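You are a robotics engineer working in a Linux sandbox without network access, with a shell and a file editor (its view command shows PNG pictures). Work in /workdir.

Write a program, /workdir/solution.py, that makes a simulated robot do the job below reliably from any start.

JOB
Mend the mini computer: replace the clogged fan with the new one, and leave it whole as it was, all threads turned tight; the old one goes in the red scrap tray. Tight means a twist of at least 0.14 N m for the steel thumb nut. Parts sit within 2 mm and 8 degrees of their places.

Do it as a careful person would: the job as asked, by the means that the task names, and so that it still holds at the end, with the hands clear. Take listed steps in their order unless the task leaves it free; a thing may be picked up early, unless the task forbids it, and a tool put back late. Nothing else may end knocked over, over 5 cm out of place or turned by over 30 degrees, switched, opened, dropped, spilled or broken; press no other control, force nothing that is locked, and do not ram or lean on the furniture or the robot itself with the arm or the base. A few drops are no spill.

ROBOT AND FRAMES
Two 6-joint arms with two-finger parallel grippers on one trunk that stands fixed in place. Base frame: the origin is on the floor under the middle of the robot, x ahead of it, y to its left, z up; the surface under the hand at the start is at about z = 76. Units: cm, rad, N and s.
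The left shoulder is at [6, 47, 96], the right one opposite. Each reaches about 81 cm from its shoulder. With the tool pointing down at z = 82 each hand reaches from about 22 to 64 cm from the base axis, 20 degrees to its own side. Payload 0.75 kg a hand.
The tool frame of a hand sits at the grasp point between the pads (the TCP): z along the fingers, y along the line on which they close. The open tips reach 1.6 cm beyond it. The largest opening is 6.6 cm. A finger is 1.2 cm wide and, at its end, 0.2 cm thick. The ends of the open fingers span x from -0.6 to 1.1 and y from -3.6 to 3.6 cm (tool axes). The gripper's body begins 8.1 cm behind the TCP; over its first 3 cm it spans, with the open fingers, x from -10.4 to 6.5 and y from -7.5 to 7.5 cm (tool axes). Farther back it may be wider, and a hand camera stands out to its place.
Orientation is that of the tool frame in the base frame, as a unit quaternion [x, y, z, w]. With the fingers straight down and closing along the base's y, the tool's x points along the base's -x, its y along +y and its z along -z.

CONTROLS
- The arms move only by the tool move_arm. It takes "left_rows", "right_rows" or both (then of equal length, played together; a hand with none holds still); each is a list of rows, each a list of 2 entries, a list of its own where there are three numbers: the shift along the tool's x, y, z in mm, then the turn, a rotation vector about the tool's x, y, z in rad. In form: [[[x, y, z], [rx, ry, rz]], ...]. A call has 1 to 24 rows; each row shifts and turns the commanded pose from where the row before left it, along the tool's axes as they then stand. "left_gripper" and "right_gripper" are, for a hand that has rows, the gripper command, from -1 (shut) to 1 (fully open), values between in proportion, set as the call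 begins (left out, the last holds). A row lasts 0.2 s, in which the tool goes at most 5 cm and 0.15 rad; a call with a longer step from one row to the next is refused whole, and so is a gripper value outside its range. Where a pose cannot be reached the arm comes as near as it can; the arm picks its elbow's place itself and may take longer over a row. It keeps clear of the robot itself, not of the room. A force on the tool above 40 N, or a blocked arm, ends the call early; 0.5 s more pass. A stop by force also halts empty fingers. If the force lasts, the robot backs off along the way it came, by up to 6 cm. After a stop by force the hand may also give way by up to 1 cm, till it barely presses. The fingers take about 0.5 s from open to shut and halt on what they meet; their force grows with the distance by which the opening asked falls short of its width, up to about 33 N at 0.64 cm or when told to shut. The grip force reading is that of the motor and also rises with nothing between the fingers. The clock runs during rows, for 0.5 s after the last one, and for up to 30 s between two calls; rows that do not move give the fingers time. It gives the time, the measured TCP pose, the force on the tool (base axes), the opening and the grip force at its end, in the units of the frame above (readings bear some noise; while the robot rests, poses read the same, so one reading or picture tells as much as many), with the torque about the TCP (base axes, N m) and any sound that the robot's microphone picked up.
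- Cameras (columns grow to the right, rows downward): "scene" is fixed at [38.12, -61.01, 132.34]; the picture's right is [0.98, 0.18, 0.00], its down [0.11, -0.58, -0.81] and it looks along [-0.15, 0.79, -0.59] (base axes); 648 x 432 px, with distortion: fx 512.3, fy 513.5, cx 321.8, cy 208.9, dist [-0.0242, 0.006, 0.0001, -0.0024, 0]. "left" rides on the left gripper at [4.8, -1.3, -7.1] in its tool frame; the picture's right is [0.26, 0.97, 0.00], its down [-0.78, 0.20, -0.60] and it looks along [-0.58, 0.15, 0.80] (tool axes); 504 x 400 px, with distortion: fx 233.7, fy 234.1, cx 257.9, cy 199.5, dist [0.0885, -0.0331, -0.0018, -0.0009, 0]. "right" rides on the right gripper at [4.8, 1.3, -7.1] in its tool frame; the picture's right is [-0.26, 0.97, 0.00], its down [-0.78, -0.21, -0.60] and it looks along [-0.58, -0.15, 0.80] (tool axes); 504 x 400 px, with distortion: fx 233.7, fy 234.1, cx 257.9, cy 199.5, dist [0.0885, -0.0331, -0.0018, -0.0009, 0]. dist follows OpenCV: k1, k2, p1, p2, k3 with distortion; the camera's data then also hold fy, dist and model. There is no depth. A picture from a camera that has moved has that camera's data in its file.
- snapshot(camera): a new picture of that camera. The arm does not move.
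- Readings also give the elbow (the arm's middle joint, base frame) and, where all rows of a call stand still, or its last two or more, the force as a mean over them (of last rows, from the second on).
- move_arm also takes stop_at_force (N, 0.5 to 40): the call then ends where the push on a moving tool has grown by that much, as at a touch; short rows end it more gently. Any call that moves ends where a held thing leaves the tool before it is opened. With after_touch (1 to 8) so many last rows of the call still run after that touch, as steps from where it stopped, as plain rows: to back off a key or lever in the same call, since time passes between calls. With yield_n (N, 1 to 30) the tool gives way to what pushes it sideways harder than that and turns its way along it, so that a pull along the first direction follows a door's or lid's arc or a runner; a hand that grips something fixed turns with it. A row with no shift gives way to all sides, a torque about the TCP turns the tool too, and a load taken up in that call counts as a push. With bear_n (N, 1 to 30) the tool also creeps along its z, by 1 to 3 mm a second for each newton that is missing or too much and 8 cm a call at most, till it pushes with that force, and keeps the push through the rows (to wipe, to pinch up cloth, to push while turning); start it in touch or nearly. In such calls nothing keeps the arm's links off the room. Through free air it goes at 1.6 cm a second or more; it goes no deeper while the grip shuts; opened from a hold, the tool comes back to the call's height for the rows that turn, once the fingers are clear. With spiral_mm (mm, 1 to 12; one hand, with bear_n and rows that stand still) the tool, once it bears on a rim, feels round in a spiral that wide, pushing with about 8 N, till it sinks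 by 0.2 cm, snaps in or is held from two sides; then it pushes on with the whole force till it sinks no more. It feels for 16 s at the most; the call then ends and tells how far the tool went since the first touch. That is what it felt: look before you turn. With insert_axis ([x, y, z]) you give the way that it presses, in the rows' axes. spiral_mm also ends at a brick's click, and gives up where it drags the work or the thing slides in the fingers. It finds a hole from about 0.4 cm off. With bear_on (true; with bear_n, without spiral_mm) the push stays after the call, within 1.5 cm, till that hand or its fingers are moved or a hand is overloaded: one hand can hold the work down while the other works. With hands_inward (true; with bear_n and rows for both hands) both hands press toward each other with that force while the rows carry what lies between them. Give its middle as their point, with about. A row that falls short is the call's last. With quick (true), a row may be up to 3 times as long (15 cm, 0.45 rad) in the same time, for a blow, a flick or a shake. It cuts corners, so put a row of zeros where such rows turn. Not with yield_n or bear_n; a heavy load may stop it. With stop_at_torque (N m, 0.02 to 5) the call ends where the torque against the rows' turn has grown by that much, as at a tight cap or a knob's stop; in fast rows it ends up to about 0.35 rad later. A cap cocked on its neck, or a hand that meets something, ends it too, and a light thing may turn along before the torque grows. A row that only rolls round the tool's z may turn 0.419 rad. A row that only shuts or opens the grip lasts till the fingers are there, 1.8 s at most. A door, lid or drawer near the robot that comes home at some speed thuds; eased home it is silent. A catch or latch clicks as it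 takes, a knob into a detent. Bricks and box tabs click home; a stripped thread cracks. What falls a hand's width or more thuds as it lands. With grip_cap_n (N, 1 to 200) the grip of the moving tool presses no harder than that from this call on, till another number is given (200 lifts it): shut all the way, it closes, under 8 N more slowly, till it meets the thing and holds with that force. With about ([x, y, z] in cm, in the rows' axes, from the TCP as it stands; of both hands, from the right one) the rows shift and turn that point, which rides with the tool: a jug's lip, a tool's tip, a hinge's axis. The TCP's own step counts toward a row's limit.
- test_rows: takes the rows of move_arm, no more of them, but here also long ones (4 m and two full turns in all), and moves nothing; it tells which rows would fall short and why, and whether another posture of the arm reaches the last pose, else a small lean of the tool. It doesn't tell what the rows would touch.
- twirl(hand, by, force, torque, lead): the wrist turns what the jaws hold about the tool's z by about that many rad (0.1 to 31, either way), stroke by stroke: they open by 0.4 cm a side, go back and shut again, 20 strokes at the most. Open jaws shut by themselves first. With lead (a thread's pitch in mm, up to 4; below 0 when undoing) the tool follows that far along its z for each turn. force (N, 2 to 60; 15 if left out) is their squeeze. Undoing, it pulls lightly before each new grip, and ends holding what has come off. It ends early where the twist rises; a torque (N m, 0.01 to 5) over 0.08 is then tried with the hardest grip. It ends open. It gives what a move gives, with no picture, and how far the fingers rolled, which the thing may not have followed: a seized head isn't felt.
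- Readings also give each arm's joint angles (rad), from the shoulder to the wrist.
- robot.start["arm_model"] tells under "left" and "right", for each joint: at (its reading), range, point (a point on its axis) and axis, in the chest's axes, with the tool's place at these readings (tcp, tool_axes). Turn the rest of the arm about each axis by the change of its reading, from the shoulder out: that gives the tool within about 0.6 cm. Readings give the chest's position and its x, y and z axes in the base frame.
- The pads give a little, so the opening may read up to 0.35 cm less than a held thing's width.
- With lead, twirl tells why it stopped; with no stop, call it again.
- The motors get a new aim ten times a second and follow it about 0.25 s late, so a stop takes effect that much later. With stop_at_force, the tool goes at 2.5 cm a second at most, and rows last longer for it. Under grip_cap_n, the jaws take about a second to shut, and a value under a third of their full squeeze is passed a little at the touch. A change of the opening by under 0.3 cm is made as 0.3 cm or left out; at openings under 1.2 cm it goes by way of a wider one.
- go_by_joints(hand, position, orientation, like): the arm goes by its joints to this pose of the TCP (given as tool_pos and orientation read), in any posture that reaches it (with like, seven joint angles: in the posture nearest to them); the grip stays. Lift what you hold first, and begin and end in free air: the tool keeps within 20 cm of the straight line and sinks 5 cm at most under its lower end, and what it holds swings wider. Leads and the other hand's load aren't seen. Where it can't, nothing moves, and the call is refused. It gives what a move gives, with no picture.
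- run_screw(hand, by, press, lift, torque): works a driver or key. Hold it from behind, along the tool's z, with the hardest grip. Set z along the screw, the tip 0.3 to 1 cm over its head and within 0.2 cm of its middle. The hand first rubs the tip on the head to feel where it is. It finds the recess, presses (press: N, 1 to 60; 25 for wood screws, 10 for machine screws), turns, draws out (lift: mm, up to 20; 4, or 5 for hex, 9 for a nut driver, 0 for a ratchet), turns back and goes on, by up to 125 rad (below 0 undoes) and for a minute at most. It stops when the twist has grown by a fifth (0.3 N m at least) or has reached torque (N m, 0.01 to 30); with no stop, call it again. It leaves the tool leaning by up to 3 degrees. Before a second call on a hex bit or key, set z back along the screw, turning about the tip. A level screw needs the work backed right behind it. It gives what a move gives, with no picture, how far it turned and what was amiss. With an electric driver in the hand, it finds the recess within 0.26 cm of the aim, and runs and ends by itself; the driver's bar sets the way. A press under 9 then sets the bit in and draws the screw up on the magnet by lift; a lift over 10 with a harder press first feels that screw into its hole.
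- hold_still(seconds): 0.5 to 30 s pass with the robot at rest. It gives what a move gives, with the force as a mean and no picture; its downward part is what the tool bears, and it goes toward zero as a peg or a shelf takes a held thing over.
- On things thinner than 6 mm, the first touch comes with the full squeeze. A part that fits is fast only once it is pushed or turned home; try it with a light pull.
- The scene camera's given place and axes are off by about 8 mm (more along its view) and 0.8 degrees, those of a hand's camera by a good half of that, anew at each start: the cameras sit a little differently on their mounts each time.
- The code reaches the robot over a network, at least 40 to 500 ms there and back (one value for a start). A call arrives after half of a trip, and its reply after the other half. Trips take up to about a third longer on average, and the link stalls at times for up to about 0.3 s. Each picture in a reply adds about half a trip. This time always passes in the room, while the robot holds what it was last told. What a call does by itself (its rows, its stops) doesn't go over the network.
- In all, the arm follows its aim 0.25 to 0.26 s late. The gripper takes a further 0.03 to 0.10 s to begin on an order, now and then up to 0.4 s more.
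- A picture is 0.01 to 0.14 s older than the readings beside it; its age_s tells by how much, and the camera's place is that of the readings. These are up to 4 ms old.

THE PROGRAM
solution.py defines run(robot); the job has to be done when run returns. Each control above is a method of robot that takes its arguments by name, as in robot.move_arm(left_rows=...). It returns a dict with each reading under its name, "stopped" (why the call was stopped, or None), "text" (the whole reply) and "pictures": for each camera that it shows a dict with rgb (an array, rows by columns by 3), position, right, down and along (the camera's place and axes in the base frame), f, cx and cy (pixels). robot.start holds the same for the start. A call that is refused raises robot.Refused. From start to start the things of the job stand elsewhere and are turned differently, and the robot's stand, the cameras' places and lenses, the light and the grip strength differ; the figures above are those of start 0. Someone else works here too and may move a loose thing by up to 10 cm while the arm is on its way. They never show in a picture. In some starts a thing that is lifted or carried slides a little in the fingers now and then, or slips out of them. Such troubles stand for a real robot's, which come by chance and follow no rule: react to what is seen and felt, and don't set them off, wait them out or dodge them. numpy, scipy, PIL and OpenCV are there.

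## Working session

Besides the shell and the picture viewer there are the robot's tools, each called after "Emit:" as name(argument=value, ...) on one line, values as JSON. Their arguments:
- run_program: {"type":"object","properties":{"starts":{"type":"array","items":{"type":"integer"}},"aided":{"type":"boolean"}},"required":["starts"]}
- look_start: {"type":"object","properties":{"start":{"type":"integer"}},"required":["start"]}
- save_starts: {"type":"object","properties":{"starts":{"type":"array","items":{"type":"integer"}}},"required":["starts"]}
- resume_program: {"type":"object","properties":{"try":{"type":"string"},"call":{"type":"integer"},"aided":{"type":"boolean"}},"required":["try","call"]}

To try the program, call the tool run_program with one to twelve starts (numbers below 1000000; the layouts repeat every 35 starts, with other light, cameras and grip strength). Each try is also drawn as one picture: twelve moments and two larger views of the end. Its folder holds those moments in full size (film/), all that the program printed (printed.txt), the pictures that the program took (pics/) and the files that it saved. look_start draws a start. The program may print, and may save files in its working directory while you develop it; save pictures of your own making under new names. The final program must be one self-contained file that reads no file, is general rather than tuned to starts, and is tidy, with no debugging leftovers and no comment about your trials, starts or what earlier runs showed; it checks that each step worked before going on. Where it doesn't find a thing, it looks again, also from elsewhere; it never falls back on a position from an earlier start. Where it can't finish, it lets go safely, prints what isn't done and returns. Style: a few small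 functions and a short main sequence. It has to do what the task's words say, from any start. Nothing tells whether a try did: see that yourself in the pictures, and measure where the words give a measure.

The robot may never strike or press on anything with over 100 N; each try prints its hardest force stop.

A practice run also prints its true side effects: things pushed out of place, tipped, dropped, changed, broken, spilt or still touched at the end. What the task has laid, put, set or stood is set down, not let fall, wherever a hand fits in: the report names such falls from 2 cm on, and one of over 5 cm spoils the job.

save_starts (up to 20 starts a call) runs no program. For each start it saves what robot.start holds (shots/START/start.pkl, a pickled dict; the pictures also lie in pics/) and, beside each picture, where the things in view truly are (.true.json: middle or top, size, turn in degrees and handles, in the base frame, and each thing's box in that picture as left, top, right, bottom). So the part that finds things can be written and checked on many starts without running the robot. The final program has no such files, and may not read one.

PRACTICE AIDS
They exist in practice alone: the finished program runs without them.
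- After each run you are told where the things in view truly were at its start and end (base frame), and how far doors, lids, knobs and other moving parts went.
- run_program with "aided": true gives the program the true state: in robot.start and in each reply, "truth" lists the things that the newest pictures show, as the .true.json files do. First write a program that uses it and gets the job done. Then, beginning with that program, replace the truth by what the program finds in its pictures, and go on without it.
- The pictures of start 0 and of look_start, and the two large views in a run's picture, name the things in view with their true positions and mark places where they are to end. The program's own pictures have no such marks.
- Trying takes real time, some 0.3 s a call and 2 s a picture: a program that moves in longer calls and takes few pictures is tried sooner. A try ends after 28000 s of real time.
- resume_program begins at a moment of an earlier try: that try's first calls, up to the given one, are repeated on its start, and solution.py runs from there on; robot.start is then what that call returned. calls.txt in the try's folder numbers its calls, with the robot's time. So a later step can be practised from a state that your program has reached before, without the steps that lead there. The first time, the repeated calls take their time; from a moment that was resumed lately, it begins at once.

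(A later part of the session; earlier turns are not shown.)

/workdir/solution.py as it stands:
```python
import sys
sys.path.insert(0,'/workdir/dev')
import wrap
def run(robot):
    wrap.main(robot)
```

Emit:
run_program(starts=[0,16,27,30,31,32,33,34,18,28,29,25], aided=true)

```text
start 0: the program ran to its end; ended at 1460 s after 733 calls; force stops 0; side effects: none; picture: runs/052_start0/film.png
truly, at the start (base frame, cm): mini computer case middle [44.2, 10.8, 78.1], turned -102.0 degrees; vented lid middle [44.2, 10.8, 78.9], turned -102.0 degrees; new fan middle [34.3, 5.3, 76.5], turned 152.0 degrees; steel thumb nut middle [45.2, 15.5, 80.0], turned -102.0 degrees; steel thumb nut middle [43.2, 6.2, 80.0], turned -102.0 degrees; clogged fan middle [44.2, 10.8, 77.9], turned -102.0 degrees; red scrap tray top [39.0, -14.7, 76.4], turned -72.0 degrees; red scrap tray middle [39.0, -14.7, 77.1], turned -72.0 degrees; empty white reel middle [53.5, -9.5, 77.2], turned -70.0 degrees; kitchen scale tare button middle [62.4, -2.5, 77.9], slid to -0.0 (shut 0.0, open 0.2); mug middle [63.0, -17.0, 80.7], turned -120.0 degrees; top desk drawer middle [48.5, -1.9, 61.8], slid to 0.0 (shut 0.0, open 36.0); soldering iron middle [66.1, 34.4, 79.9], turned -90.0 degrees; kitchen scale middle [71.0, 3.0, 76.9], turned -90.0 degrees
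truly, at the end (base frame, cm): mini computer case middle [42.5, 12.2, 78.1], turned -102.0 degrees; vented lid middle [42.4, 12.2, 78.9], turned -102.0 degrees; new fan middle [42.5, 12.2, 77.9], turned -12.0 degrees; steel thumb nut middle [43.4, 16.9, 80.0], turned -99.0 degrees; steel thumb nut middle [41.5, 7.5, 80.0], turned -116.0 degrees; clogged fan middle [39.1, -14.6, 76.9], turned 93.0 degrees; red scrap tray top [39.0, -14.8, 76.4], turned -72.0 degrees; red scrap tray middle [39.0, -14.8, 77.1], turned -72.0 degrees; empty white reel middle [53.5, -9.5, 77.2], turned -70.0 degrees; green practice board middle [59.5, 46.5, 77.4], turned -90.0 degrees; steel board holder middle [59.5, 46.5, 76.7], turned -90.0 degrees
truly, parts that move: kitchen scale tare button slides from 0 (shut) to 2 (open) mm: -0 at the start, -0 to -0 on the way, -0 at the end; top desk drawer slides from 0 (shut) to 360 (open) mm: 0 at the start, 0 to 0 on the way, 0 at the end; middle desk drawer slides from 0 (shut) to 360 (open) mm: 0 at the start, 0 to 0 on the way, 0 at the end
323 take off lid: the case came up with the lid
calls 733 t 1459.2 cpu 80 0:0 1:55 2:175 3:301 4:350 5:419 6:451 7:489 8:604 9:713 10:732

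start 16: the program ran to its end; ended at 730 s after 498 calls; force stops 0; side effects: none; picture: runs/052_start16/film.png
truly, at the start (base frame, cm): mini computer case middle [42.5, 8.8, 78.1], turned -50.0 degrees; vented lid middle [42.5, 8.8, 78.9], turned -50.0 degrees; new fan middle [31.6, -2.9, 76.5], turned 167.0 degrees; steel thumb nut middle [39.4, 12.5, 80.0], turned -50.0 degrees; steel thumb nut middle [45.6, 5.1, 80.0], turned -50.0 degrees; clogged fan middle [42.5, 8.8, 77.9], turned -50.0 degrees; red scrap tray top [34.7, -18.7, 76.4], turned -74.0 degrees; red scrap tray middle [34.7, -18.7, 77.1], turned -74.0 degrees; empty white reel middle [48.5, -14.5, 77.2], turned -70.0 degrees; kitchen scale tare button middle [57.4, -7.5, 77.9], slid to -0.0 (shut 0.0, open 0.2); mug middle [58.0, -22.0, 80.7], turned -120.0 degrees; soldering iron middle [61.1, 29.4, 79.9], turned -90.0 degrees; top desk drawer middle [43.5, -6.9, 61.8], slid to 0.0 (shut 0.0, open 36.0); soldering iron rest middle [61.0, 31.0, 78.3], turned -90.0 degrees; kitchen scale middle [66.0, -2.0, 76.9], turned -90.0 degrees; steel board holder middle [54.5, 41.5, 76.7], turned -90.0 degrees
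truly, at the end (base frame, cm): mini computer case middle [41.3, 7.3, 78.1], turned -35.0 degrees; vented lid middle [41.2, 7.3, 79.0], turned -35.0 degrees; new fan middle [31.6, -2.9, 76.5], turned 167.0 degrees; steel thumb nut middle [30.6, 11.5, 76.6], turned 9.0 degrees; steel thumb nut middle [32.7, 4.3, 76.6], turned -167.0 degrees; red scrap tray top [34.7, -18.7, 76.4], turned -74.0 degrees; red scrap tray middle [34.7, -18.7, 77.1], turned -74.0 degrees; empty white reel middle [48.5, -14.5, 77.2], turned -70.0 degrees; mug middle [58.0, -22.0, 80.7], turned -120.0 degrees; soldering iron middle [61.1, 29.4, 79.9], turned -90.0 degrees; soldering iron rest middle [61.0, 31.0, 78.3], turned -90.0 degrees; kitchen scale tare button middle [57.4, -7.5, 77.9], slid to -0.0 (shut 0.0, open 0.2)
truly, parts that move: kitchen scale tare button slides from 0 (shut) to 2 (open) mm: -0 at the start, -0 to -0 on the way, -0 at the end; top desk drawer slides from 0 (shut) to 360 (open) mm: 0 at the start, 0 to 0 on the way, 0 at the end; soldering switch slides from 0 (shut) to 12 (open) mm: 0 at the start, 0 to 0 on the way, 0 at the end; spray head slides from 0 (shut) to 5 (open) mm: -0 at the start, -0 to -0 on the way, -0 at the end; middle desk drawer slides from 0 (shut) to 360 (open) mm: 0 at the start, 0 to 0 on the way, 0 at the end
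332 take off lid: the case came up with the lid
358 take off lid: the case came up with the lid
377 take off lid: stopped in row 8 (left hand): the held thing left the tool; the commanded pose is now the measured one
405 take off lid: the case came up with the lid
437 take off lid: the case came up with the lid
465 take off lid: the case came up with the lid
491 take off lid: the case came up with the lid
491 Not done: take off lid, scrap old fan, fit new fan, put on lid, screw on nut, screw on nut, put case back
calls 498 t 730.4 cpu 72 0:0 1:63 2:193 3:312 4:491 5:497

start 27: the program ran to its end; ended at 788 s after 477 calls; force stops 0; side effects: none; picture: runs/052_start27/film.png
truly, at the start (base frame, cm): mini computer case middle [44.1, 12.0, 78.1], turned -108.0 degrees; vented lid middle [44.1, 12.0, 78.9], turned -108.0 degrees; new fan middle [42.8, -5.2, 76.5], turned 134.0 degrees; steel thumb nut middle [45.6, 16.5, 80.0], turned -108.0 degrees; steel thumb nut middle [42.6, 7.4, 80.0], turned -108.0 degrees; clogged fan middle [44.1, 12.0, 77.9], turned -108.0 degrees; red scrap tray top [41.7, -16.8, 76.4], turned -8.0 degrees; red scrap tray middle [41.7, -16.8, 77.1], turned -8.0 degrees; empty white reel middle [53.5, -9.5, 77.2], turned -70.0 degrees; soldering iron middle [66.1, 34.4, 79.9], turned -90.0 degrees; kitchen scale tare button middle [62.4, -2.5, 77.9], slid to -0.0 (shut 0.0, open 0.2); mug middle [63.0, -17.0, 80.7], turned -120.0 degrees; soldering iron rest middle [66.0, 36.0, 78.3], turned -90.0 degrees; green practice board middle [59.5, 46.5, 77.4], turned -90.0 degrees; steel board holder middle [59.5, 46.5, 76.7], turned -90.0 degrees; kitchen scale middle [71.0, 3.0, 76.9], turned -90.0 degrees
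truly, at the end (base frame, cm): mini computer case middle [42.1, 12.4, 78.1], turned -91.0 degrees; vented lid middle [53.5, 26.2, 76.4], turned -178.0 degrees; new fan middle [50.7, 17.1, 76.5], turned 61.0 degrees; steel thumb nut middle [35.3, 17.4, 76.6], turned 67.0 degrees; steel thumb nut middle [36.5, 22.2, 76.6], turned 120.0 degrees; clogged fan middle [42.0, -16.6, 76.9], turned -84.0 degrees; red scrap tray top [41.7, -16.7, 76.4], turned -8.0 degrees; red scrap tray middle [41.7, -16.7, 77.1], turned -8.0 degrees; empty white reel middle [53.5, -9.5, 77.2], turned -70.0 degrees; mug middle [63.0, -17.0, 80.7], turned -120.0 degrees
truly, parts that move: kitchen scale tare button slides from 0 (shut) to 2 (open) mm: -0 at the start, -0 to -0 on the way, -0 at the end; top desk drawer slides from 0 (shut) to 360 (open) mm: 0 at the start, 0 to 0 on the way, 0 at the end; middle desk drawer slides from 0 (shut) to 360 (open) mm: 0 at the start, 0 to 0 on the way, 0 at the end
414 fit new fan: there is no room for the new fan
431 fit new fan: there is no room for the new fan
450 fit new fan: there is no room for the new fan
463 fit new fan: there is no room for the new fan
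463 fit new fan: there is no room for the new fan
463 fit new fan: there is no room for the new fan
463 fit new fan: there is no room for the new fan
463 Not done: fit new fan, put on lid, screw on nut, screw on nut, put case back
463 tidy up: there is no room for the new fan
463 tidy up: there is no room for the new fan
463 tidy up: there is no room for the new fan
463 tidy up: there is no room for the new fan
463 tidy up: there is no room for the new fan
463 tidy up: there is no room for the new fan
463 tidy up: there is no room for the new fan
calls 477 t 787.8 cpu 50 0:0 1:47 2:157 3:277 4:303 5:378 6:463 7:463 8:476

start 30: the program ran to its end; ended at 730 s after 429 calls; force stops 0; side effects: none; picture: runs/052_start30/film.png
truly, at the start (base frame, cm): mini computer case middle [40.2, 11.7, 78.1], turned -148.0 degrees; vented lid middle [40.2, 11.7, 78.9], turned -148.0 degrees; new fan middle [41.2, -6.5, 76.5], turned -61.0 degrees; steel thumb nut middle [44.2, 14.3, 80.0], turned -148.0 degrees; steel thumb nut middle [36.1, 9.1, 80.0], turned -148.0 degrees; clogged fan middle [40.2, 11.7, 77.9], turned -148.0 degrees; red scrap tray top [31.7, -18.4, 76.4], turned -87.0 degrees; red scrap tray middle [31.7, -18.4, 77.1], turned -87.0 degrees; empty white reel middle [48.5, -14.5, 77.2], turned -70.0 degrees; kitchen scale tare button middle [57.4, -7.5, 77.9], slid to -0.0 (shut 0.0, open 0.2); mug middle [58.0, -22.0, 80.7], turned -120.0 degrees; kitchen scale middle [66.0, -2.0, 76.9], turned -90.0 degrees; soldering iron middle [61.1, 29.4, 79.9], turned -90.0 degrees; water bottle middle [72.0, -23.0, 86.6], turned -70.0 degrees
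truly, at the end (base frame, cm): mini computer case middle [39.7, 11.8, 78.1], turned -137.0 degrees; vented lid middle [39.7, 11.8, 79.0], turned -137.0 degrees; new fan middle [41.2, -6.5, 76.5], turned -61.0 degrees; steel thumb nut middle [48.6, 19.8, 76.6], turned 12.0 degrees; steel thumb nut middle [30.8, 5.9, 76.6], turned -134.0 degrees; clogged fan middle [39.7, 11.8, 77.9], turned -137.0 degrees; red scrap tray top [31.7, -18.4, 76.4], turned -87.0 degrees; red scrap tray middle [31.7, -18.4, 77.1], turned -87.0 degrees; empty white reel middle [48.5, -14.5, 77.2], turned -70.0 degrees; green practice board middle [54.5, 41.5, 77.4], turned -90.0 degrees; steel board holder middle [54.5, 41.5, 76.7], turned -90.0 degrees; mug middle [58.0, -22.0, 80.7], turned -120.0 degrees; soldering iron middle [61.1, 29.4, 79.9], turned -90.0 degrees; soldering iron rest middle [61.0, 31.0, 78.3], turned -90.0 degrees; kitchen scale tare button middle [57.4, -7.5, 77.9], slid to -0.0 (shut 0.0, open 0.2)
truly, parts that move: kitchen scale tare button slides from 0 (shut) to 2 (open) mm: -0 at the start, -0 to -0 on the way, -0 at the end; top desk drawer slides from 0 (shut) to 360 (open) mm: 0 at the start, 0 to 0 on the way, 0 at the end; spray head slides from 0 (shut) to 5 (open) mm: -0 at the start, -0 to -0 on the way, -0 at the end; soldering switch slides from 0 (shut) to 12 (open) mm: 0 at the start, 0 to 0 on the way, 0 at the end; middle desk drawer slides from 0 (shut) to 360 (open) mm: 0 at the start, 0 to 0 on the way, 0 at the end
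286 take off lid: the case came up with the lid
309 take off lid: the case came up with the lid
332 take off lid: the case came up with the lid
354 take off lid: the case came up with the lid
376 take off lid: the case came up with the lid
399 take off lid: the case came up with the lid
422 take off lid: the case came up with the lid
422 Not done: take off lid, scrap old fan, fit new fan, put on lid, screw on nut, screw on nut, put case back
calls 429 t 729.6 cpu 62 0:0 1:47 2:163 3:269 4:422 5:428

start 31: the program ran to its end; ended at 1872 s after 1645 calls; force stops 0; side effects: none; picture: runs/052_start31/film.png
truly, at the start (base frame, cm): mini computer case middle [44.0, 7.1, 78.1], turned -63.0 degrees; vented lid middle [44.0, 7.1, 78.9], turned -63.0 degrees; new fan middle [45.4, -3.9, 76.5], turned -12.0 degrees; steel thumb nut middle [41.9, 11.4, 80.0], turned -63.0 degrees; steel thumb nut middle [46.2, 2.9, 80.0], turned -63.0 degrees; clogged fan middle [44.0, 7.1, 77.9], turned -63.0 degrees; red scrap tray top [40.5, -14.6, 76.4], turned -84.0 degrees; red scrap tray middle [40.5, -14.6, 77.1], turned -84.0 degrees; empty white reel middle [53.5, -9.5, 77.2], turned -70.0 degrees; mug middle [63.0, -17.0, 80.7], turned -120.0 degrees; kitchen scale tare button middle [62.4, -2.5, 77.9], slid to -0.0 (shut 0.0, open 0.2); soldering iron middle [66.1, 34.4, 79.9], turned -90.0 degrees; soldering iron rest middle [66.0, 36.0, 78.3], turned -90.0 degrees; top desk drawer middle [48.5, -1.9, 61.8], slid to 0.0 (shut 0.0, open 36.0); steel board holder middle [59.5, 46.5, 76.7], turned -90.0 degrees; lid middle [77.0, -18.0, 97.0], turned -70.0 degrees
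truly, at the end (base frame, cm): mini computer case middle [44.0, 7.3, 78.1], turned -64.0 degrees; vented lid middle [44.1, 7.3, 78.9], turned -64.0 degrees; new fan middle [44.0, 7.3, 77.9], turned -154.0 degrees; steel thumb nut middle [41.9, 11.7, 80.0], turned -75.0 degrees; steel thumb nut middle [46.1, 3.0, 80.0], turned -80.0 degrees; clogged fan middle [40.7, -14.4, 76.9], turned 81.0 degrees; red scrap tray top [40.5, -14.5, 76.4], turned -85.0 degrees; red scrap tray middle [40.5, -14.5, 77.1], turned -85.0 degrees; empty white reel middle [53.5, -9.5, 77.2], turned -70.0 degrees
truly, parts that move: kitchen scale tare button slides from 0 (shut) to 2 (open) mm: -0 at the start, -0 to -0 on the way, -0 at the end; top desk drawer slides from 0 (shut) to 360 (open) mm: 0 at the start, 0 to 0 on the way, 0 at the end; middle desk drawer slides from 0 (shut) to 360 (open) mm: 0 at the start, 0 to 0 on the way, 0 at the end
619 take off lid: the case came up with the lid
calls 1645 t 1871.8 cpu 91 0:0 1:103 2:344 3:595 4:670 5:796 6:959 7:1058 8:1277 9:1601 10:1644

start 32: the program ran to its end; ended at 1781 s after 972 calls; force stops 0; side effects: none; picture: runs/052_start32/film.png
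truly, at the start (base frame, cm): mini computer case middle [40.3, 7.7, 78.1], turned -84.0 degrees; vented lid middle [40.3, 7.7, 78.9], turned -84.0 degrees; new fan middle [37.5, -4.7, 76.5], turned -163.0 degrees; steel thumb nut middle [39.8, 12.5, 80.0], turned -84.0 degrees; steel thumb nut middle [40.7, 2.9, 80.0], turned -84.0 degrees; clogged fan middle [40.3, 7.7, 77.9], turned -84.0 degrees; red scrap tray top [36.2, -19.4, 76.4], turned -126.0 degrees; red scrap tray middle [36.2, -19.4, 77.1], turned -126.0 degrees; empty white reel middle [48.5, -14.5, 77.2], turned -70.0 degrees; kitchen scale tare button middle [57.4, -7.5, 77.9], slid to -0.0 (shut 0.0, open 0.2); mug middle [58.0, -22.0, 80.7], turned -120.0 degrees; lid middle [72.0, -23.0, 97.0], turned -70.0 degrees; kitchen scale middle [66.0, -2.0, 76.9], turned -90.0 degrees; soldering iron middle [61.1, 29.5, 79.9], turned -90.0 degrees; water bottle middle [72.0, -23.0, 86.6], turned -70.0 degrees
truly, at the end (base frame, cm): mini computer case middle [45.4, 8.0, 78.1], turned -83.0 degrees; vented lid middle [45.4, 8.0, 78.9], turned -83.0 degrees; new fan middle [45.4, 8.0, 77.9], turned -83.0 degrees; steel thumb nut middle [44.8, 12.7, 80.0], turned -108.0 degrees; steel thumb nut middle [45.9, 3.2, 80.0], turned -120.0 degrees; clogged fan middle [36.3, -19.4, 76.9], turned -7.0 degrees; red scrap tray top [36.2, -19.4, 76.4], turned -126.0 degrees; red scrap tray middle [36.2, -19.4, 77.1], turned -126.0 degrees; empty white reel middle [48.5, -14.5, 77.2], turned -70.0 degrees; green practice board middle [54.5, 41.5, 77.4], turned -90.0 degrees; steel board holder middle [54.5, 41.5, 76.7], turned -90.0 degrees; mug middle [58.0, -22.0, 80.7], turned -120.0 degrees; soldering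 iron middle [61.1, 29.5, 79.9], turned -90.0 degrees; soldering iron rest middle [61.0, 31.0, 78.3], turned -90.0 degrees; kitchen scale tare button middle [57.4, -7.5, 77.9], slid to -0.0 (shut 0.0, open 0.2)
truly, parts that move: kitchen scale tare button slides from 0 (shut) to 2 (open) mm: -0 at the start, -0 to -0 on the way, -0 at the end; top desk drawer slides from 0 (shut) to 360 (open) mm: 0 at the start, 0 to 0 on the way, 0 at the end; spray head slides from 0 (shut) to 5 (open) mm: -0 at the start, -0 to -0 on the way, -0 at the end
162 take off nut: there is no room for the nut
311 take off lid: the case came up with the lid
340 take off lid: the case came up with the lid
475 fit new fan: there is no room for the new fan
870 put case back: the case is not back in its place
886 put case back: the case is not back in its place
909 put case back: the case is not back in its place
926 put case back: the case is not back in its place
941 put case back: the case is not back in its place
956 put case back: the case is not back in its place
971 put case back: the case is not back in its place
971 Not done: put case back
calls 972 t 1780.7 cpu 114 0:0 1:47 2:175 3:285 4:366 5:444 6:525 7:575 8:719 9:846 10:971 11:971

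start 33: the program ran to its end; ended at 1339 s after 732 calls; force stops 0; side effects: none; picture: runs/052_start33/film.png
truly, at the start (base frame, cm): mini computer case middle [43.5, 10.8, 78.1], turned -55.0 degrees; vented lid middle [43.5, 10.8, 78.9], turned -55.0 degrees; new fan middle [29.0, 9.9, 76.5], turned -89.0 degrees; steel thumb nut middle [40.8, 14.7, 80.0], turned -55.0 degrees; steel thumb nut middle [46.2, 6.8, 80.0], turned -55.0 degrees; red scrap tray top [36.8, -13.3, 76.4], turned -87.0 degrees; red scrap tray middle [36.8, -13.3, 77.1], turned -87.0 degrees; empty white reel middle [48.5, -4.5, 77.2], turned -70.0 degrees; mug middle [58.0, -12.0, 80.7], turned -120.0 degrees; kitchen scale tare button middle [57.4, 2.5, 77.9], slid to -0.0 (shut 0.0, open 0.2); lid middle [72.0, -13.0, 97.0], turned -70.0 degrees
truly, at the end (base frame, cm): mini computer case middle [40.1, 10.5, 78.1], turned -51.0 degrees; vented lid middle [40.1, 10.5, 78.9], turned -51.0 degrees; new fan middle [40.1, 10.5, 77.9], turned -51.0 degrees; steel thumb nut middle [37.1, 14.3, 80.0], turned 18.0 degrees; steel thumb nut middle [43.1, 6.8, 80.0], turned -7.0 degrees; clogged fan middle [36.9, -13.0, 76.9], turned 92.0 degrees; red scrap tray top [36.9, -13.2, 76.4], turned -87.0 degrees; red scrap tray middle [36.9, -13.2, 77.1], turned -87.0 degrees; empty white reel middle [48.5, -4.5, 77.2], turned -70.0 degrees; soldering iron rest middle [61.0, 41.0, 78.3], turned -90.0 degrees; mug middle [58.0, -12.0, 80.7], turned -120.0 degrees
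truly, parts that move: kitchen scale tare button slides from 0 (shut) to 2 (open) mm: -0 at the start, -0 to -0 on the way, -0 at the end; top desk drawer slides from 0 (shut) to 360 (open) mm: 0 at the start, 0 to 0 on the way, 0 at the end; soldering switch slides from 0 (shut) to 12 (open) mm: 0 at the start, 0 to 0 on the way, 0 at the end; middle desk drawer slides from 0 (shut) to 360 (open) mm: 0 at the start, 0 to 0 on the way, 0 at the end
285 take off lid: the case came up with the lid
calls 732 t 1339.1 cpu 76 0:0 1:51 2:163 3:267 4:316 5:386 6:427 7:466 8:580 9:730 10:730

start 34: the program ran to its end; ended at 1322 s after 719 calls; force stops 0; side effects: none; picture: runs/052_start34/film.png
truly, at the start (base frame, cm): mini computer case middle [38.9, 6.9, 78.1], turned -103.0 degrees; vented lid middle [38.9, 6.9, 78.9], turned -103.0 degrees; new fan middle [28.7, 1.2, 76.5], turned 109.0 degrees; steel thumb nut middle [40.0, 11.5, 80.0], turned -103.0 degrees; steel thumb nut middle [37.8, 2.2, 80.0], turned -103.0 degrees; red scrap tray top [35.4, -17.3, 76.4], turned 82.0 degrees; red scrap tray middle [35.4, -17.3, 77.1], turned 82.0 degrees; empty white reel middle [48.5, -14.5, 77.2], turned -70.0 degrees; kitchen scale tare button middle [57.4, -7.5, 77.9], slid to -0.0 (shut 0.0, open 0.2); soldering iron middle [61.1, 29.5, 79.9], turned -90.0 degrees; mug middle [58.0, -22.0, 80.7], turned -120.0 degrees; green practice board middle [54.5, 41.5, 77.4], turned -90.0 degrees; soldering iron rest middle [61.0, 31.0, 78.3], turned -90.0 degrees; steel board holder middle [54.5, 41.5, 76.7], turned -90.0 degrees; lid middle [72.0, -23.0, 97.0], turned -70.0 degrees; kitchen scale middle [66.0, -2.0, 76.9], turned -90.0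 degrees
truly, at the end (base frame, cm): mini computer case middle [39.5, 6.5, 78.1], turned -104.0 degrees; vented lid middle [39.5, 6.6, 78.9], turned -104.0 degrees; new fan middle [39.5, 6.5, 77.9], turned 76.0 degrees; steel thumb nut middle [40.7, 11.2, 80.0], turned 122.0 degrees; steel thumb nut middle [38.4, 1.9, 80.0], turned -145.0 degrees; clogged fan middle [35.4, -17.2, 76.9], turned 98.0 degrees; red scrap tray top [35.5, -17.3, 76.4], turned 82.0 degrees; red scrap tray middle [35.5, -17.3, 77.1], turned 82.0 degrees; empty white reel middle [48.5, -14.5, 77.2], turned -70.0 degrees; green practice board middle [54.5, 41.5, 77.4], turned -90.0 degrees; steel board holder middle [54.5, 41.5, 76.7], turned -90.0 degrees; mug middle [58.0, -22.0, 80.7], turned -120.0 degrees; soldering iron middle [61.1, 29.5, 79.9], turned -90.0 degrees; soldering iron rest middle [61.0, 31.0, 78.3], turned -90.0 degrees; kitchen scale tare button middle [57.4, -7.5, 77.9], slid to -0.0 (shut 0.0, open 0.2)
truly, parts that move: kitchen scale tare button slides from 0 (shut) to 2 (open) mm: -0 at the start, -0 to -0 on the way, -0 at the end; top desk drawer slides from 0 (shut) to 360 (open) mm: 0 at the start, 0 to 0 on the way, 0 at the end; spray head slides from 0 (shut) to 5 (open) mm: -0 at the start, -0 to -0 on the way, -0 at the end; soldering switch slides from 0 (shut) to 12 (open) mm: 0 at the start, 0 to 0 on the way, 0 at the end
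288 take off lid: stopped in row 5 (left hand): the held thing left the tool; the commanded pose is now the measured one
calls 719 t 1322.2 cpu 82 0:0 1:47 2:162 3:274 4:316 5:387 6:424 7:463 8:577 9:696 10:718

start 18: the program ran to its end; ended at 622 s after 395 calls; force stops 0; side effects: none; picture: runs/052_start18/film.png
truly, at the start (base frame, cm): mini computer case middle [44.4, 10.7, 78.1], turned -96.0 degrees; vented lid middle [44.4, 10.7, 78.9], turned -96.0 degrees; new fan middle [35.2, 12.0, 76.5], turned -145.0 degrees; steel thumb nut middle [44.9, 15.5, 80.0], turned -96.0 degrees; steel thumb nut middle [43.9, 6.0, 80.0], turned -96.0 degrees; clogged fan middle [44.4, 10.7, 77.9], turned -96.0 degrees; red scrap tray top [38.1, -6.5, 76.4], turned 166.0 degrees; red scrap tray middle [38.1, -6.5, 77.1], turned 166.0 degrees; empty white reel middle [53.5, -4.5, 77.2], turned -70.0 degrees; mug middle [63.0, -12.0, 80.7], turned -120.0 degrees; kitchen scale tare button middle [62.4, 2.5, 77.9], slid to -0.0 (shut 0.0, open 0.2); lid middle [77.0, -13.0, 97.0], turned -70.0 degrees; top desk drawer middle [48.5, 3.1, 61.8], slid to 0.0 (shut 0.0, open 36.0)
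truly, at the end (base frame, cm): mini computer case middle [44.2, 13.1, 78.1], turned -69.0 degrees; vented lid middle [49.8, 14.2, 77.6], turned -69.0 degrees; new fan middle [35.2, 12.0, 76.5], turned -145.0 degrees; steel thumb nut middle [36.5, 18.2, 76.6], turned 144.0 degrees; steel thumb nut middle [34.8, 24.4, 76.6], turned -170.0 degrees; clogged fan middle [44.2, 13.1, 77.9], turned -69.0 degrees; red scrap tray top [38.1, -6.5, 76.4], turned 166.0 degrees; red scrap tray middle [38.1, -6.5, 77.1], turned 166.0 degrees; empty white reel middle [53.5, -4.5, 77.2], turned -70.0 degrees
truly, parts that move: kitchen scale tare button slides from 0 (shut) to 2 (open) mm: -0 at the start, -0 to -0 on the way, -0 at the end; top desk drawer slides from 0 (shut) to 360 (open) mm: 0 at the start, 0 to 0 on the way, 0 at the end; soldering switch slides from 0 (shut) to 12 (open) mm: 0 at the start, 0 to 0 on the way, 0 at the end; middle desk drawer slides from 0 (shut) to 360 (open) mm: 0 at the start, 0 to 0 on the way, 0 at the end
339 take off lid: the case came up with the lid
351 take off lid: the case is out of sight
359 take off lid: the case is out of sight
367 take off lid: the case is out of sight
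375 take off lid: the case is out of sight
383 take off lid: the case is out of sight
391 take off lid: the case is out of sight
391 Not done: take off lid, scrap old fan, fit new fan, put on lid, screw on nut, screw on nut, put case back
calls 395 t 621.9 cpu 52 0:0 1:51 2:181 3:315 4:391 5:394

start 28: the program ran to its end; ended at 1085 s after 708 calls; force stops 0; side effects: none; picture: runs/052_start28/film.png
truly, at the start (base frame, cm): mini computer case middle [43.7, -5.9, 78.1], turned -140.0 degrees; vented lid middle [43.7, -5.9, 78.9], turned -140.0 degrees; new fan middle [50.0, -17.2, 76.5], turned 158.0 degrees; steel thumb nut middle [47.4, -2.9, 80.0], turned -140.0 degrees; steel thumb nut middle [40.0, -9.0, 80.0], turned -140.0 degrees; clogged fan middle [43.7, -5.9, 77.9], turned -140.0 degrees; red scrap tray top [30.6, -17.1, 76.4], turned -162.0 degrees; red scrap tray middle [30.6, -17.1, 77.1], turned -162.0 degrees; empty white reel middle [38.2, -30.4, 77.2], turned -115.0 degrees; kitchen scale tare button middle [49.4, -31.7, 77.9], slid to -0.0 (shut 0.0, open 0.2); mug middle [39.6, -42.4, 80.7], turned -165.0 degrees; kitchen scale middle [59.4, -33.9, 76.9], turned -135.0 degrees; water bottle middle [48.8, -53.0, 86.6], turned -115.0 degrees; top desk drawer middle [40.0, -21.5, 61.8], slid to 0.0 (shut 0.0, open 36.0)
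truly, at the end (base frame, cm): mini computer case middle [43.8, -6.4, 78.1], turned -143.0 degrees; vented lid middle [43.8, -6.4, 78.9], turned -143.0 degrees; new fan middle [43.8, -6.4, 77.9], turned 127.0 degrees; steel thumb nut middle [47.6, -3.5, 80.0], turned -152.0 degrees; steel thumb nut middle [39.9, -9.3, 80.0], turned 166.0 degrees; clogged fan middle [30.7, -16.9, 76.9], turned 33.0 degrees; red scrap tray top [30.6, -17.1, 76.4], turned -162.0 degrees; empty white reel middle [38.2, -30.4, 77.2], turned -115.0 degrees; mug middle [39.6, -42.4, 80.7], turned -165.0 degrees; red scrap tray middle [30.6, -17.1, 77.1], turned -162.0 degrees; kitchen scale tare button middle [49.4, -31.7, 77.9], slid to -0.0 (shut 0.0, open 0.2); water bottle middle [48.8, -53.0, 86.6], turned -115.0 degrees; kitchen scale middle [59.4, -33.9, 76.9], turned -135.0 degrees
truly, parts that move: kitchen scale tare button slides from 0 (shut) to 2 (open) mm: -0 at the start, -0 to -0 on the way, -0 at the end; top desk drawer slides from 0 (shut) to 360 (open) mm: 0 at the start, 0 to 0 on the way, 0 at the end; middle desk drawer slides from 0 (shut) to 360 (open) mm: 0 at the start, 0 to 0 on the way, 0 at the end
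294 take off lid: the case came up with the lid
317 take off lid: the case came up with the lid
454 screw on nut: the nut is out of sight
calls 708 t 1084.8 cpu 79 0:0 1:47 2:172 3:277 4:341 5:384 6:415 7:449 8:574 9:686 10:707

start 29: the program ran to its end; ended at 1348 s after 861 calls; force stops 0; side effects: none; picture: runs/052_start29/film.png
truly, at the start (base frame, cm): mini computer case middle [43.6, 8.3, 78.1], turned -80.0 degrees; vented lid middle [43.6, 8.3, 78.9], turned -80.0 degrees; new fan middle [41.7, -2.7, 76.5], turned -22.0 degrees; steel thumb nut middle [42.7, 13.1, 80.0], turned -80.0 degrees; steel thumb nut middle [44.4, 3.6, 80.0], turned -80.0 degrees; clogged fan middle [43.6, 8.3, 77.9], turned -80.0 degrees; red scrap tray top [43.0, -12.5, 76.4], turned -96.0 degrees; red scrap tray middle [43.0, -12.5, 77.1], turned -96.0 degrees; empty white reel middle [58.5, -4.5, 77.2], turned -70.0 degrees; mug middle [68.0, -12.0, 80.7], turned -120.0 degrees; top desk drawer middle [53.5, 3.1, 61.8], slid to 0.0 (shut 0.0, open 36.0)
truly, at the end (base frame, cm): mini computer case middle [44.1, 8.9, 78.1], turned -79.0 degrees; vented lid middle [44.2, 8.9, 78.9], turned -79.0 degrees; new fan middle [44.1, 8.9, 77.9], turned -169.0 degrees; steel thumb nut middle [43.2, 13.6, 80.0], turned -68.0 degrees; steel thumb nut middle [45.0, 4.2, 80.0], turned -97.0 degrees; clogged fan middle [43.1, -12.5, 76.9], turned 84.0 degrees; red scrap tray top [43.0, -12.5, 76.4], turned -96.0 degrees; red scrap tray middle [43.0, -12.5, 77.1], turned -96.0 degrees
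truly, parts that move: top desk drawer slides from 0 (shut) to 360 (open) mm: 0 at the start, 0 to 0 on the way, 0 at the end; kitchen scale tare button slides from 0 (shut) to 2 (open) mm: -0 at the start, -0 to -0 on the way, -0 at the end; middle desk drawer slides from 0 (shut) to 360 (open) mm: 0 at the start, 0 to 0 on the way, 0 at the end
331 take off lid: the case came up with the lid
547 put on lid: stopped in row 5 (left hand): the held thing left the tool; the commanded pose is now the measured one
calls 861 t 1348.2 cpu 100 0:0 1:47 2:179 3:313 4:354 5:429 6:513 7:609 8:733 9:839 10:860

start 25: the program ran to its end; ended at 1156 s after 770 calls; force stops 0; side effects: none; picture: runs/052_start25/film.png
truly, at the start (base frame, cm): mini computer case middle [43.7, 9.7, 78.1], turned -57.0 degrees; vented lid middle [43.7, 9.7, 78.9], turned -57.0 degrees; new fan middle [41.6, -5.8, 76.5], turned -96.0 degrees; steel thumb nut middle [41.1, 13.7, 80.0], turned -57.0 degrees; steel thumb nut middle [46.2, 5.7, 80.0], turned -57.0 degrees; clogged fan middle [43.7, 9.7, 77.9], turned -57.0 degrees; red scrap tray top [30.5, 6.9, 76.4], turned 101.0 degrees; empty white reel middle [48.5, -4.5, 77.2], turned -70.0 degrees; red scrap tray middle [30.5, 6.9, 77.1], turned 101.0 degrees; mug middle [58.0, -12.0, 80.7], turned -120.0 degrees; kitchen scale tare button middle [57.4, 2.5, 77.9], slid to -0.0 (shut 0.0, open 0.2); water bottle middle [72.0, -13.0, 86.6], turned -70.0 degrees; top desk drawer middle [43.5, 3.1, 61.8], slid to 0.0 (shut 0.0, open 36.0); kitchen scale middle [66.0, 8.0, 76.9], turned -90.0 degrees
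truly, at the end (base frame, cm): mini computer case middle [44.5, 9.5, 78.1], turned -74.0 degrees; vented lid middle [44.6, 9.6, 78.9], turned -74.0 degrees; new fan middle [44.5, 9.5, 77.9], turned -74.0 degrees; steel thumb nut middle [43.2, 14.1, 80.0], turned -34.0 degrees; steel thumb nut middle [45.9, 4.9, 80.0], turned -59.0 degrees; clogged fan middle [28.1, 6.8, 76.9], turned 143.0 degrees; red scrap tray top [27.6, 6.6, 76.4], turned 97.0 degrees; red scrap tray middle [27.6, 6.6, 77.1], turned 97.0 degrees; soldering iron rest middle [61.0, 41.0, 78.3], turned -90.0 degrees; empty white reel middle [48.5, -4.5, 77.2], turned -70.0 degrees; mug middle [58.0, -12.0, 80.7], turned -120.0 degrees
truly, parts that move: kitchen scale tare button slides from 0 (shut) to 2 (open) mm: -0 at the start, -0 to -0 on the way, -0 at the end; top desk drawer slides from 0 (shut) to 360 (open) mm: 0 at the start, 0 to 0 on the way, 0 at the end; soldering switch slides from 0 (shut) to 12 (open) mm: 0 at the start, 0 to 0 on the way, 0 at the end; middle desk drawer slides from 0 (shut) to 360 (open) mm: 0 at the start, 0 to 0 on the way, 0 at the end
310 take off lid: the case came up with the lid
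447 put on lid: the lid lies where no hand gets at it
calls 770 t 1156.2 cpu 89 0:0 1:55 2:183 3:287 4:340 5:391 6:444 7:525 8:642 9:748 10:769
```

```bash
cd /workdir; ls; ls dev; cat dev/lg.sh; cat dev/res.sh; wc -l dev/src/*.py; ls -d /workdir/*/052* 2>/dev/null | head -20
```

```text
dev
pics
runs
shots
solution.py
start0
X.pkl
X2.pkl
__pycache__
a1
a1.py
a2
a2.py
a3
a3.py
a4.py
a5.py
arm1.py
base0.py
build.py
cam.py
dbg.py
dry.py
dry1.txt
e1.py
e2.py
e3.py
ed.py
exp.py
f1.py
f2.py
f3.py
fit0.pkl
fit18.pkl
fit26.pkl
fit4.pkl
kin.py
lg.sh
lib2.py
lib3.py
lv.py
m.py
m2.py
mont.py
o.png
pv.py
q.py
reach.py
rect.py
res.sh
scene0.png
scene1.png
scene2.png
sol.py
sol_probe.py
sol_wrap.py
src
src_034
src_038
src_039
src_047
summ.py
t1.py
t10.py
t11.py
t12.py
t13.py
t14.py
t15.py
t16.py
t17.py
t18.py
t2.py
t3.py
t4.py
t5.py
t6.py
t7.py
t8.py
t9.py
tune.py
vis1.py
vv.py
wrap.py
# lg.sh RUN FROM TO : condensed log
awk -v a=$2 -v b=$3 '$1>=a && $1<=b' /workdir/runs/$1/log.txt | grep -v "grip \|press \|let_go\|rest \|roll \|  find \|approach\|tidy_up\|release\|park \|${4:-xxxx}" | sed 's/  */ /g; s/\[ /[/g; s/ \]/]/g' | cut -d' ' -f2,4- | cut -c1-${5:-125}
# res.sh RUN STEP [UNTIL]
cat > /workdir/solution.py <<EOT
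import sys
sys.path.insert(0,'/workdir/dev')
import wrap
def run(robot):
    wrap.main(robot,resume=('$1',$2),until=${3:-99},fix=wrap.renew)
EOT
tail -1 /workdir/runs/$1/printed.txt
   68 dev/src/a_geom.py
  120 dev/src/b_models.py
  120 dev/src/c_picture.py
  176 dev/src/d_arm.py
  109 dev/src/e_hand.py
   56 dev/src/f_table.py
  255 dev/src/g_bench.py
  598 dev/src/h_job.py
 1502 total
/workdir/runs/052_start0
/workdir/runs/052_start16
/workdir/runs/052_start18
/workdir/runs/052_start25
/workdir/runs/052_start27
/workdir/runs/052_start28
/workdir/runs/052_start29
/workdir/runs/052_start30
/workdir/runs/052_start31
/workdir/runs/052_start32
/workdir/runs/052_start33
/workdir/runs/052_start34
```

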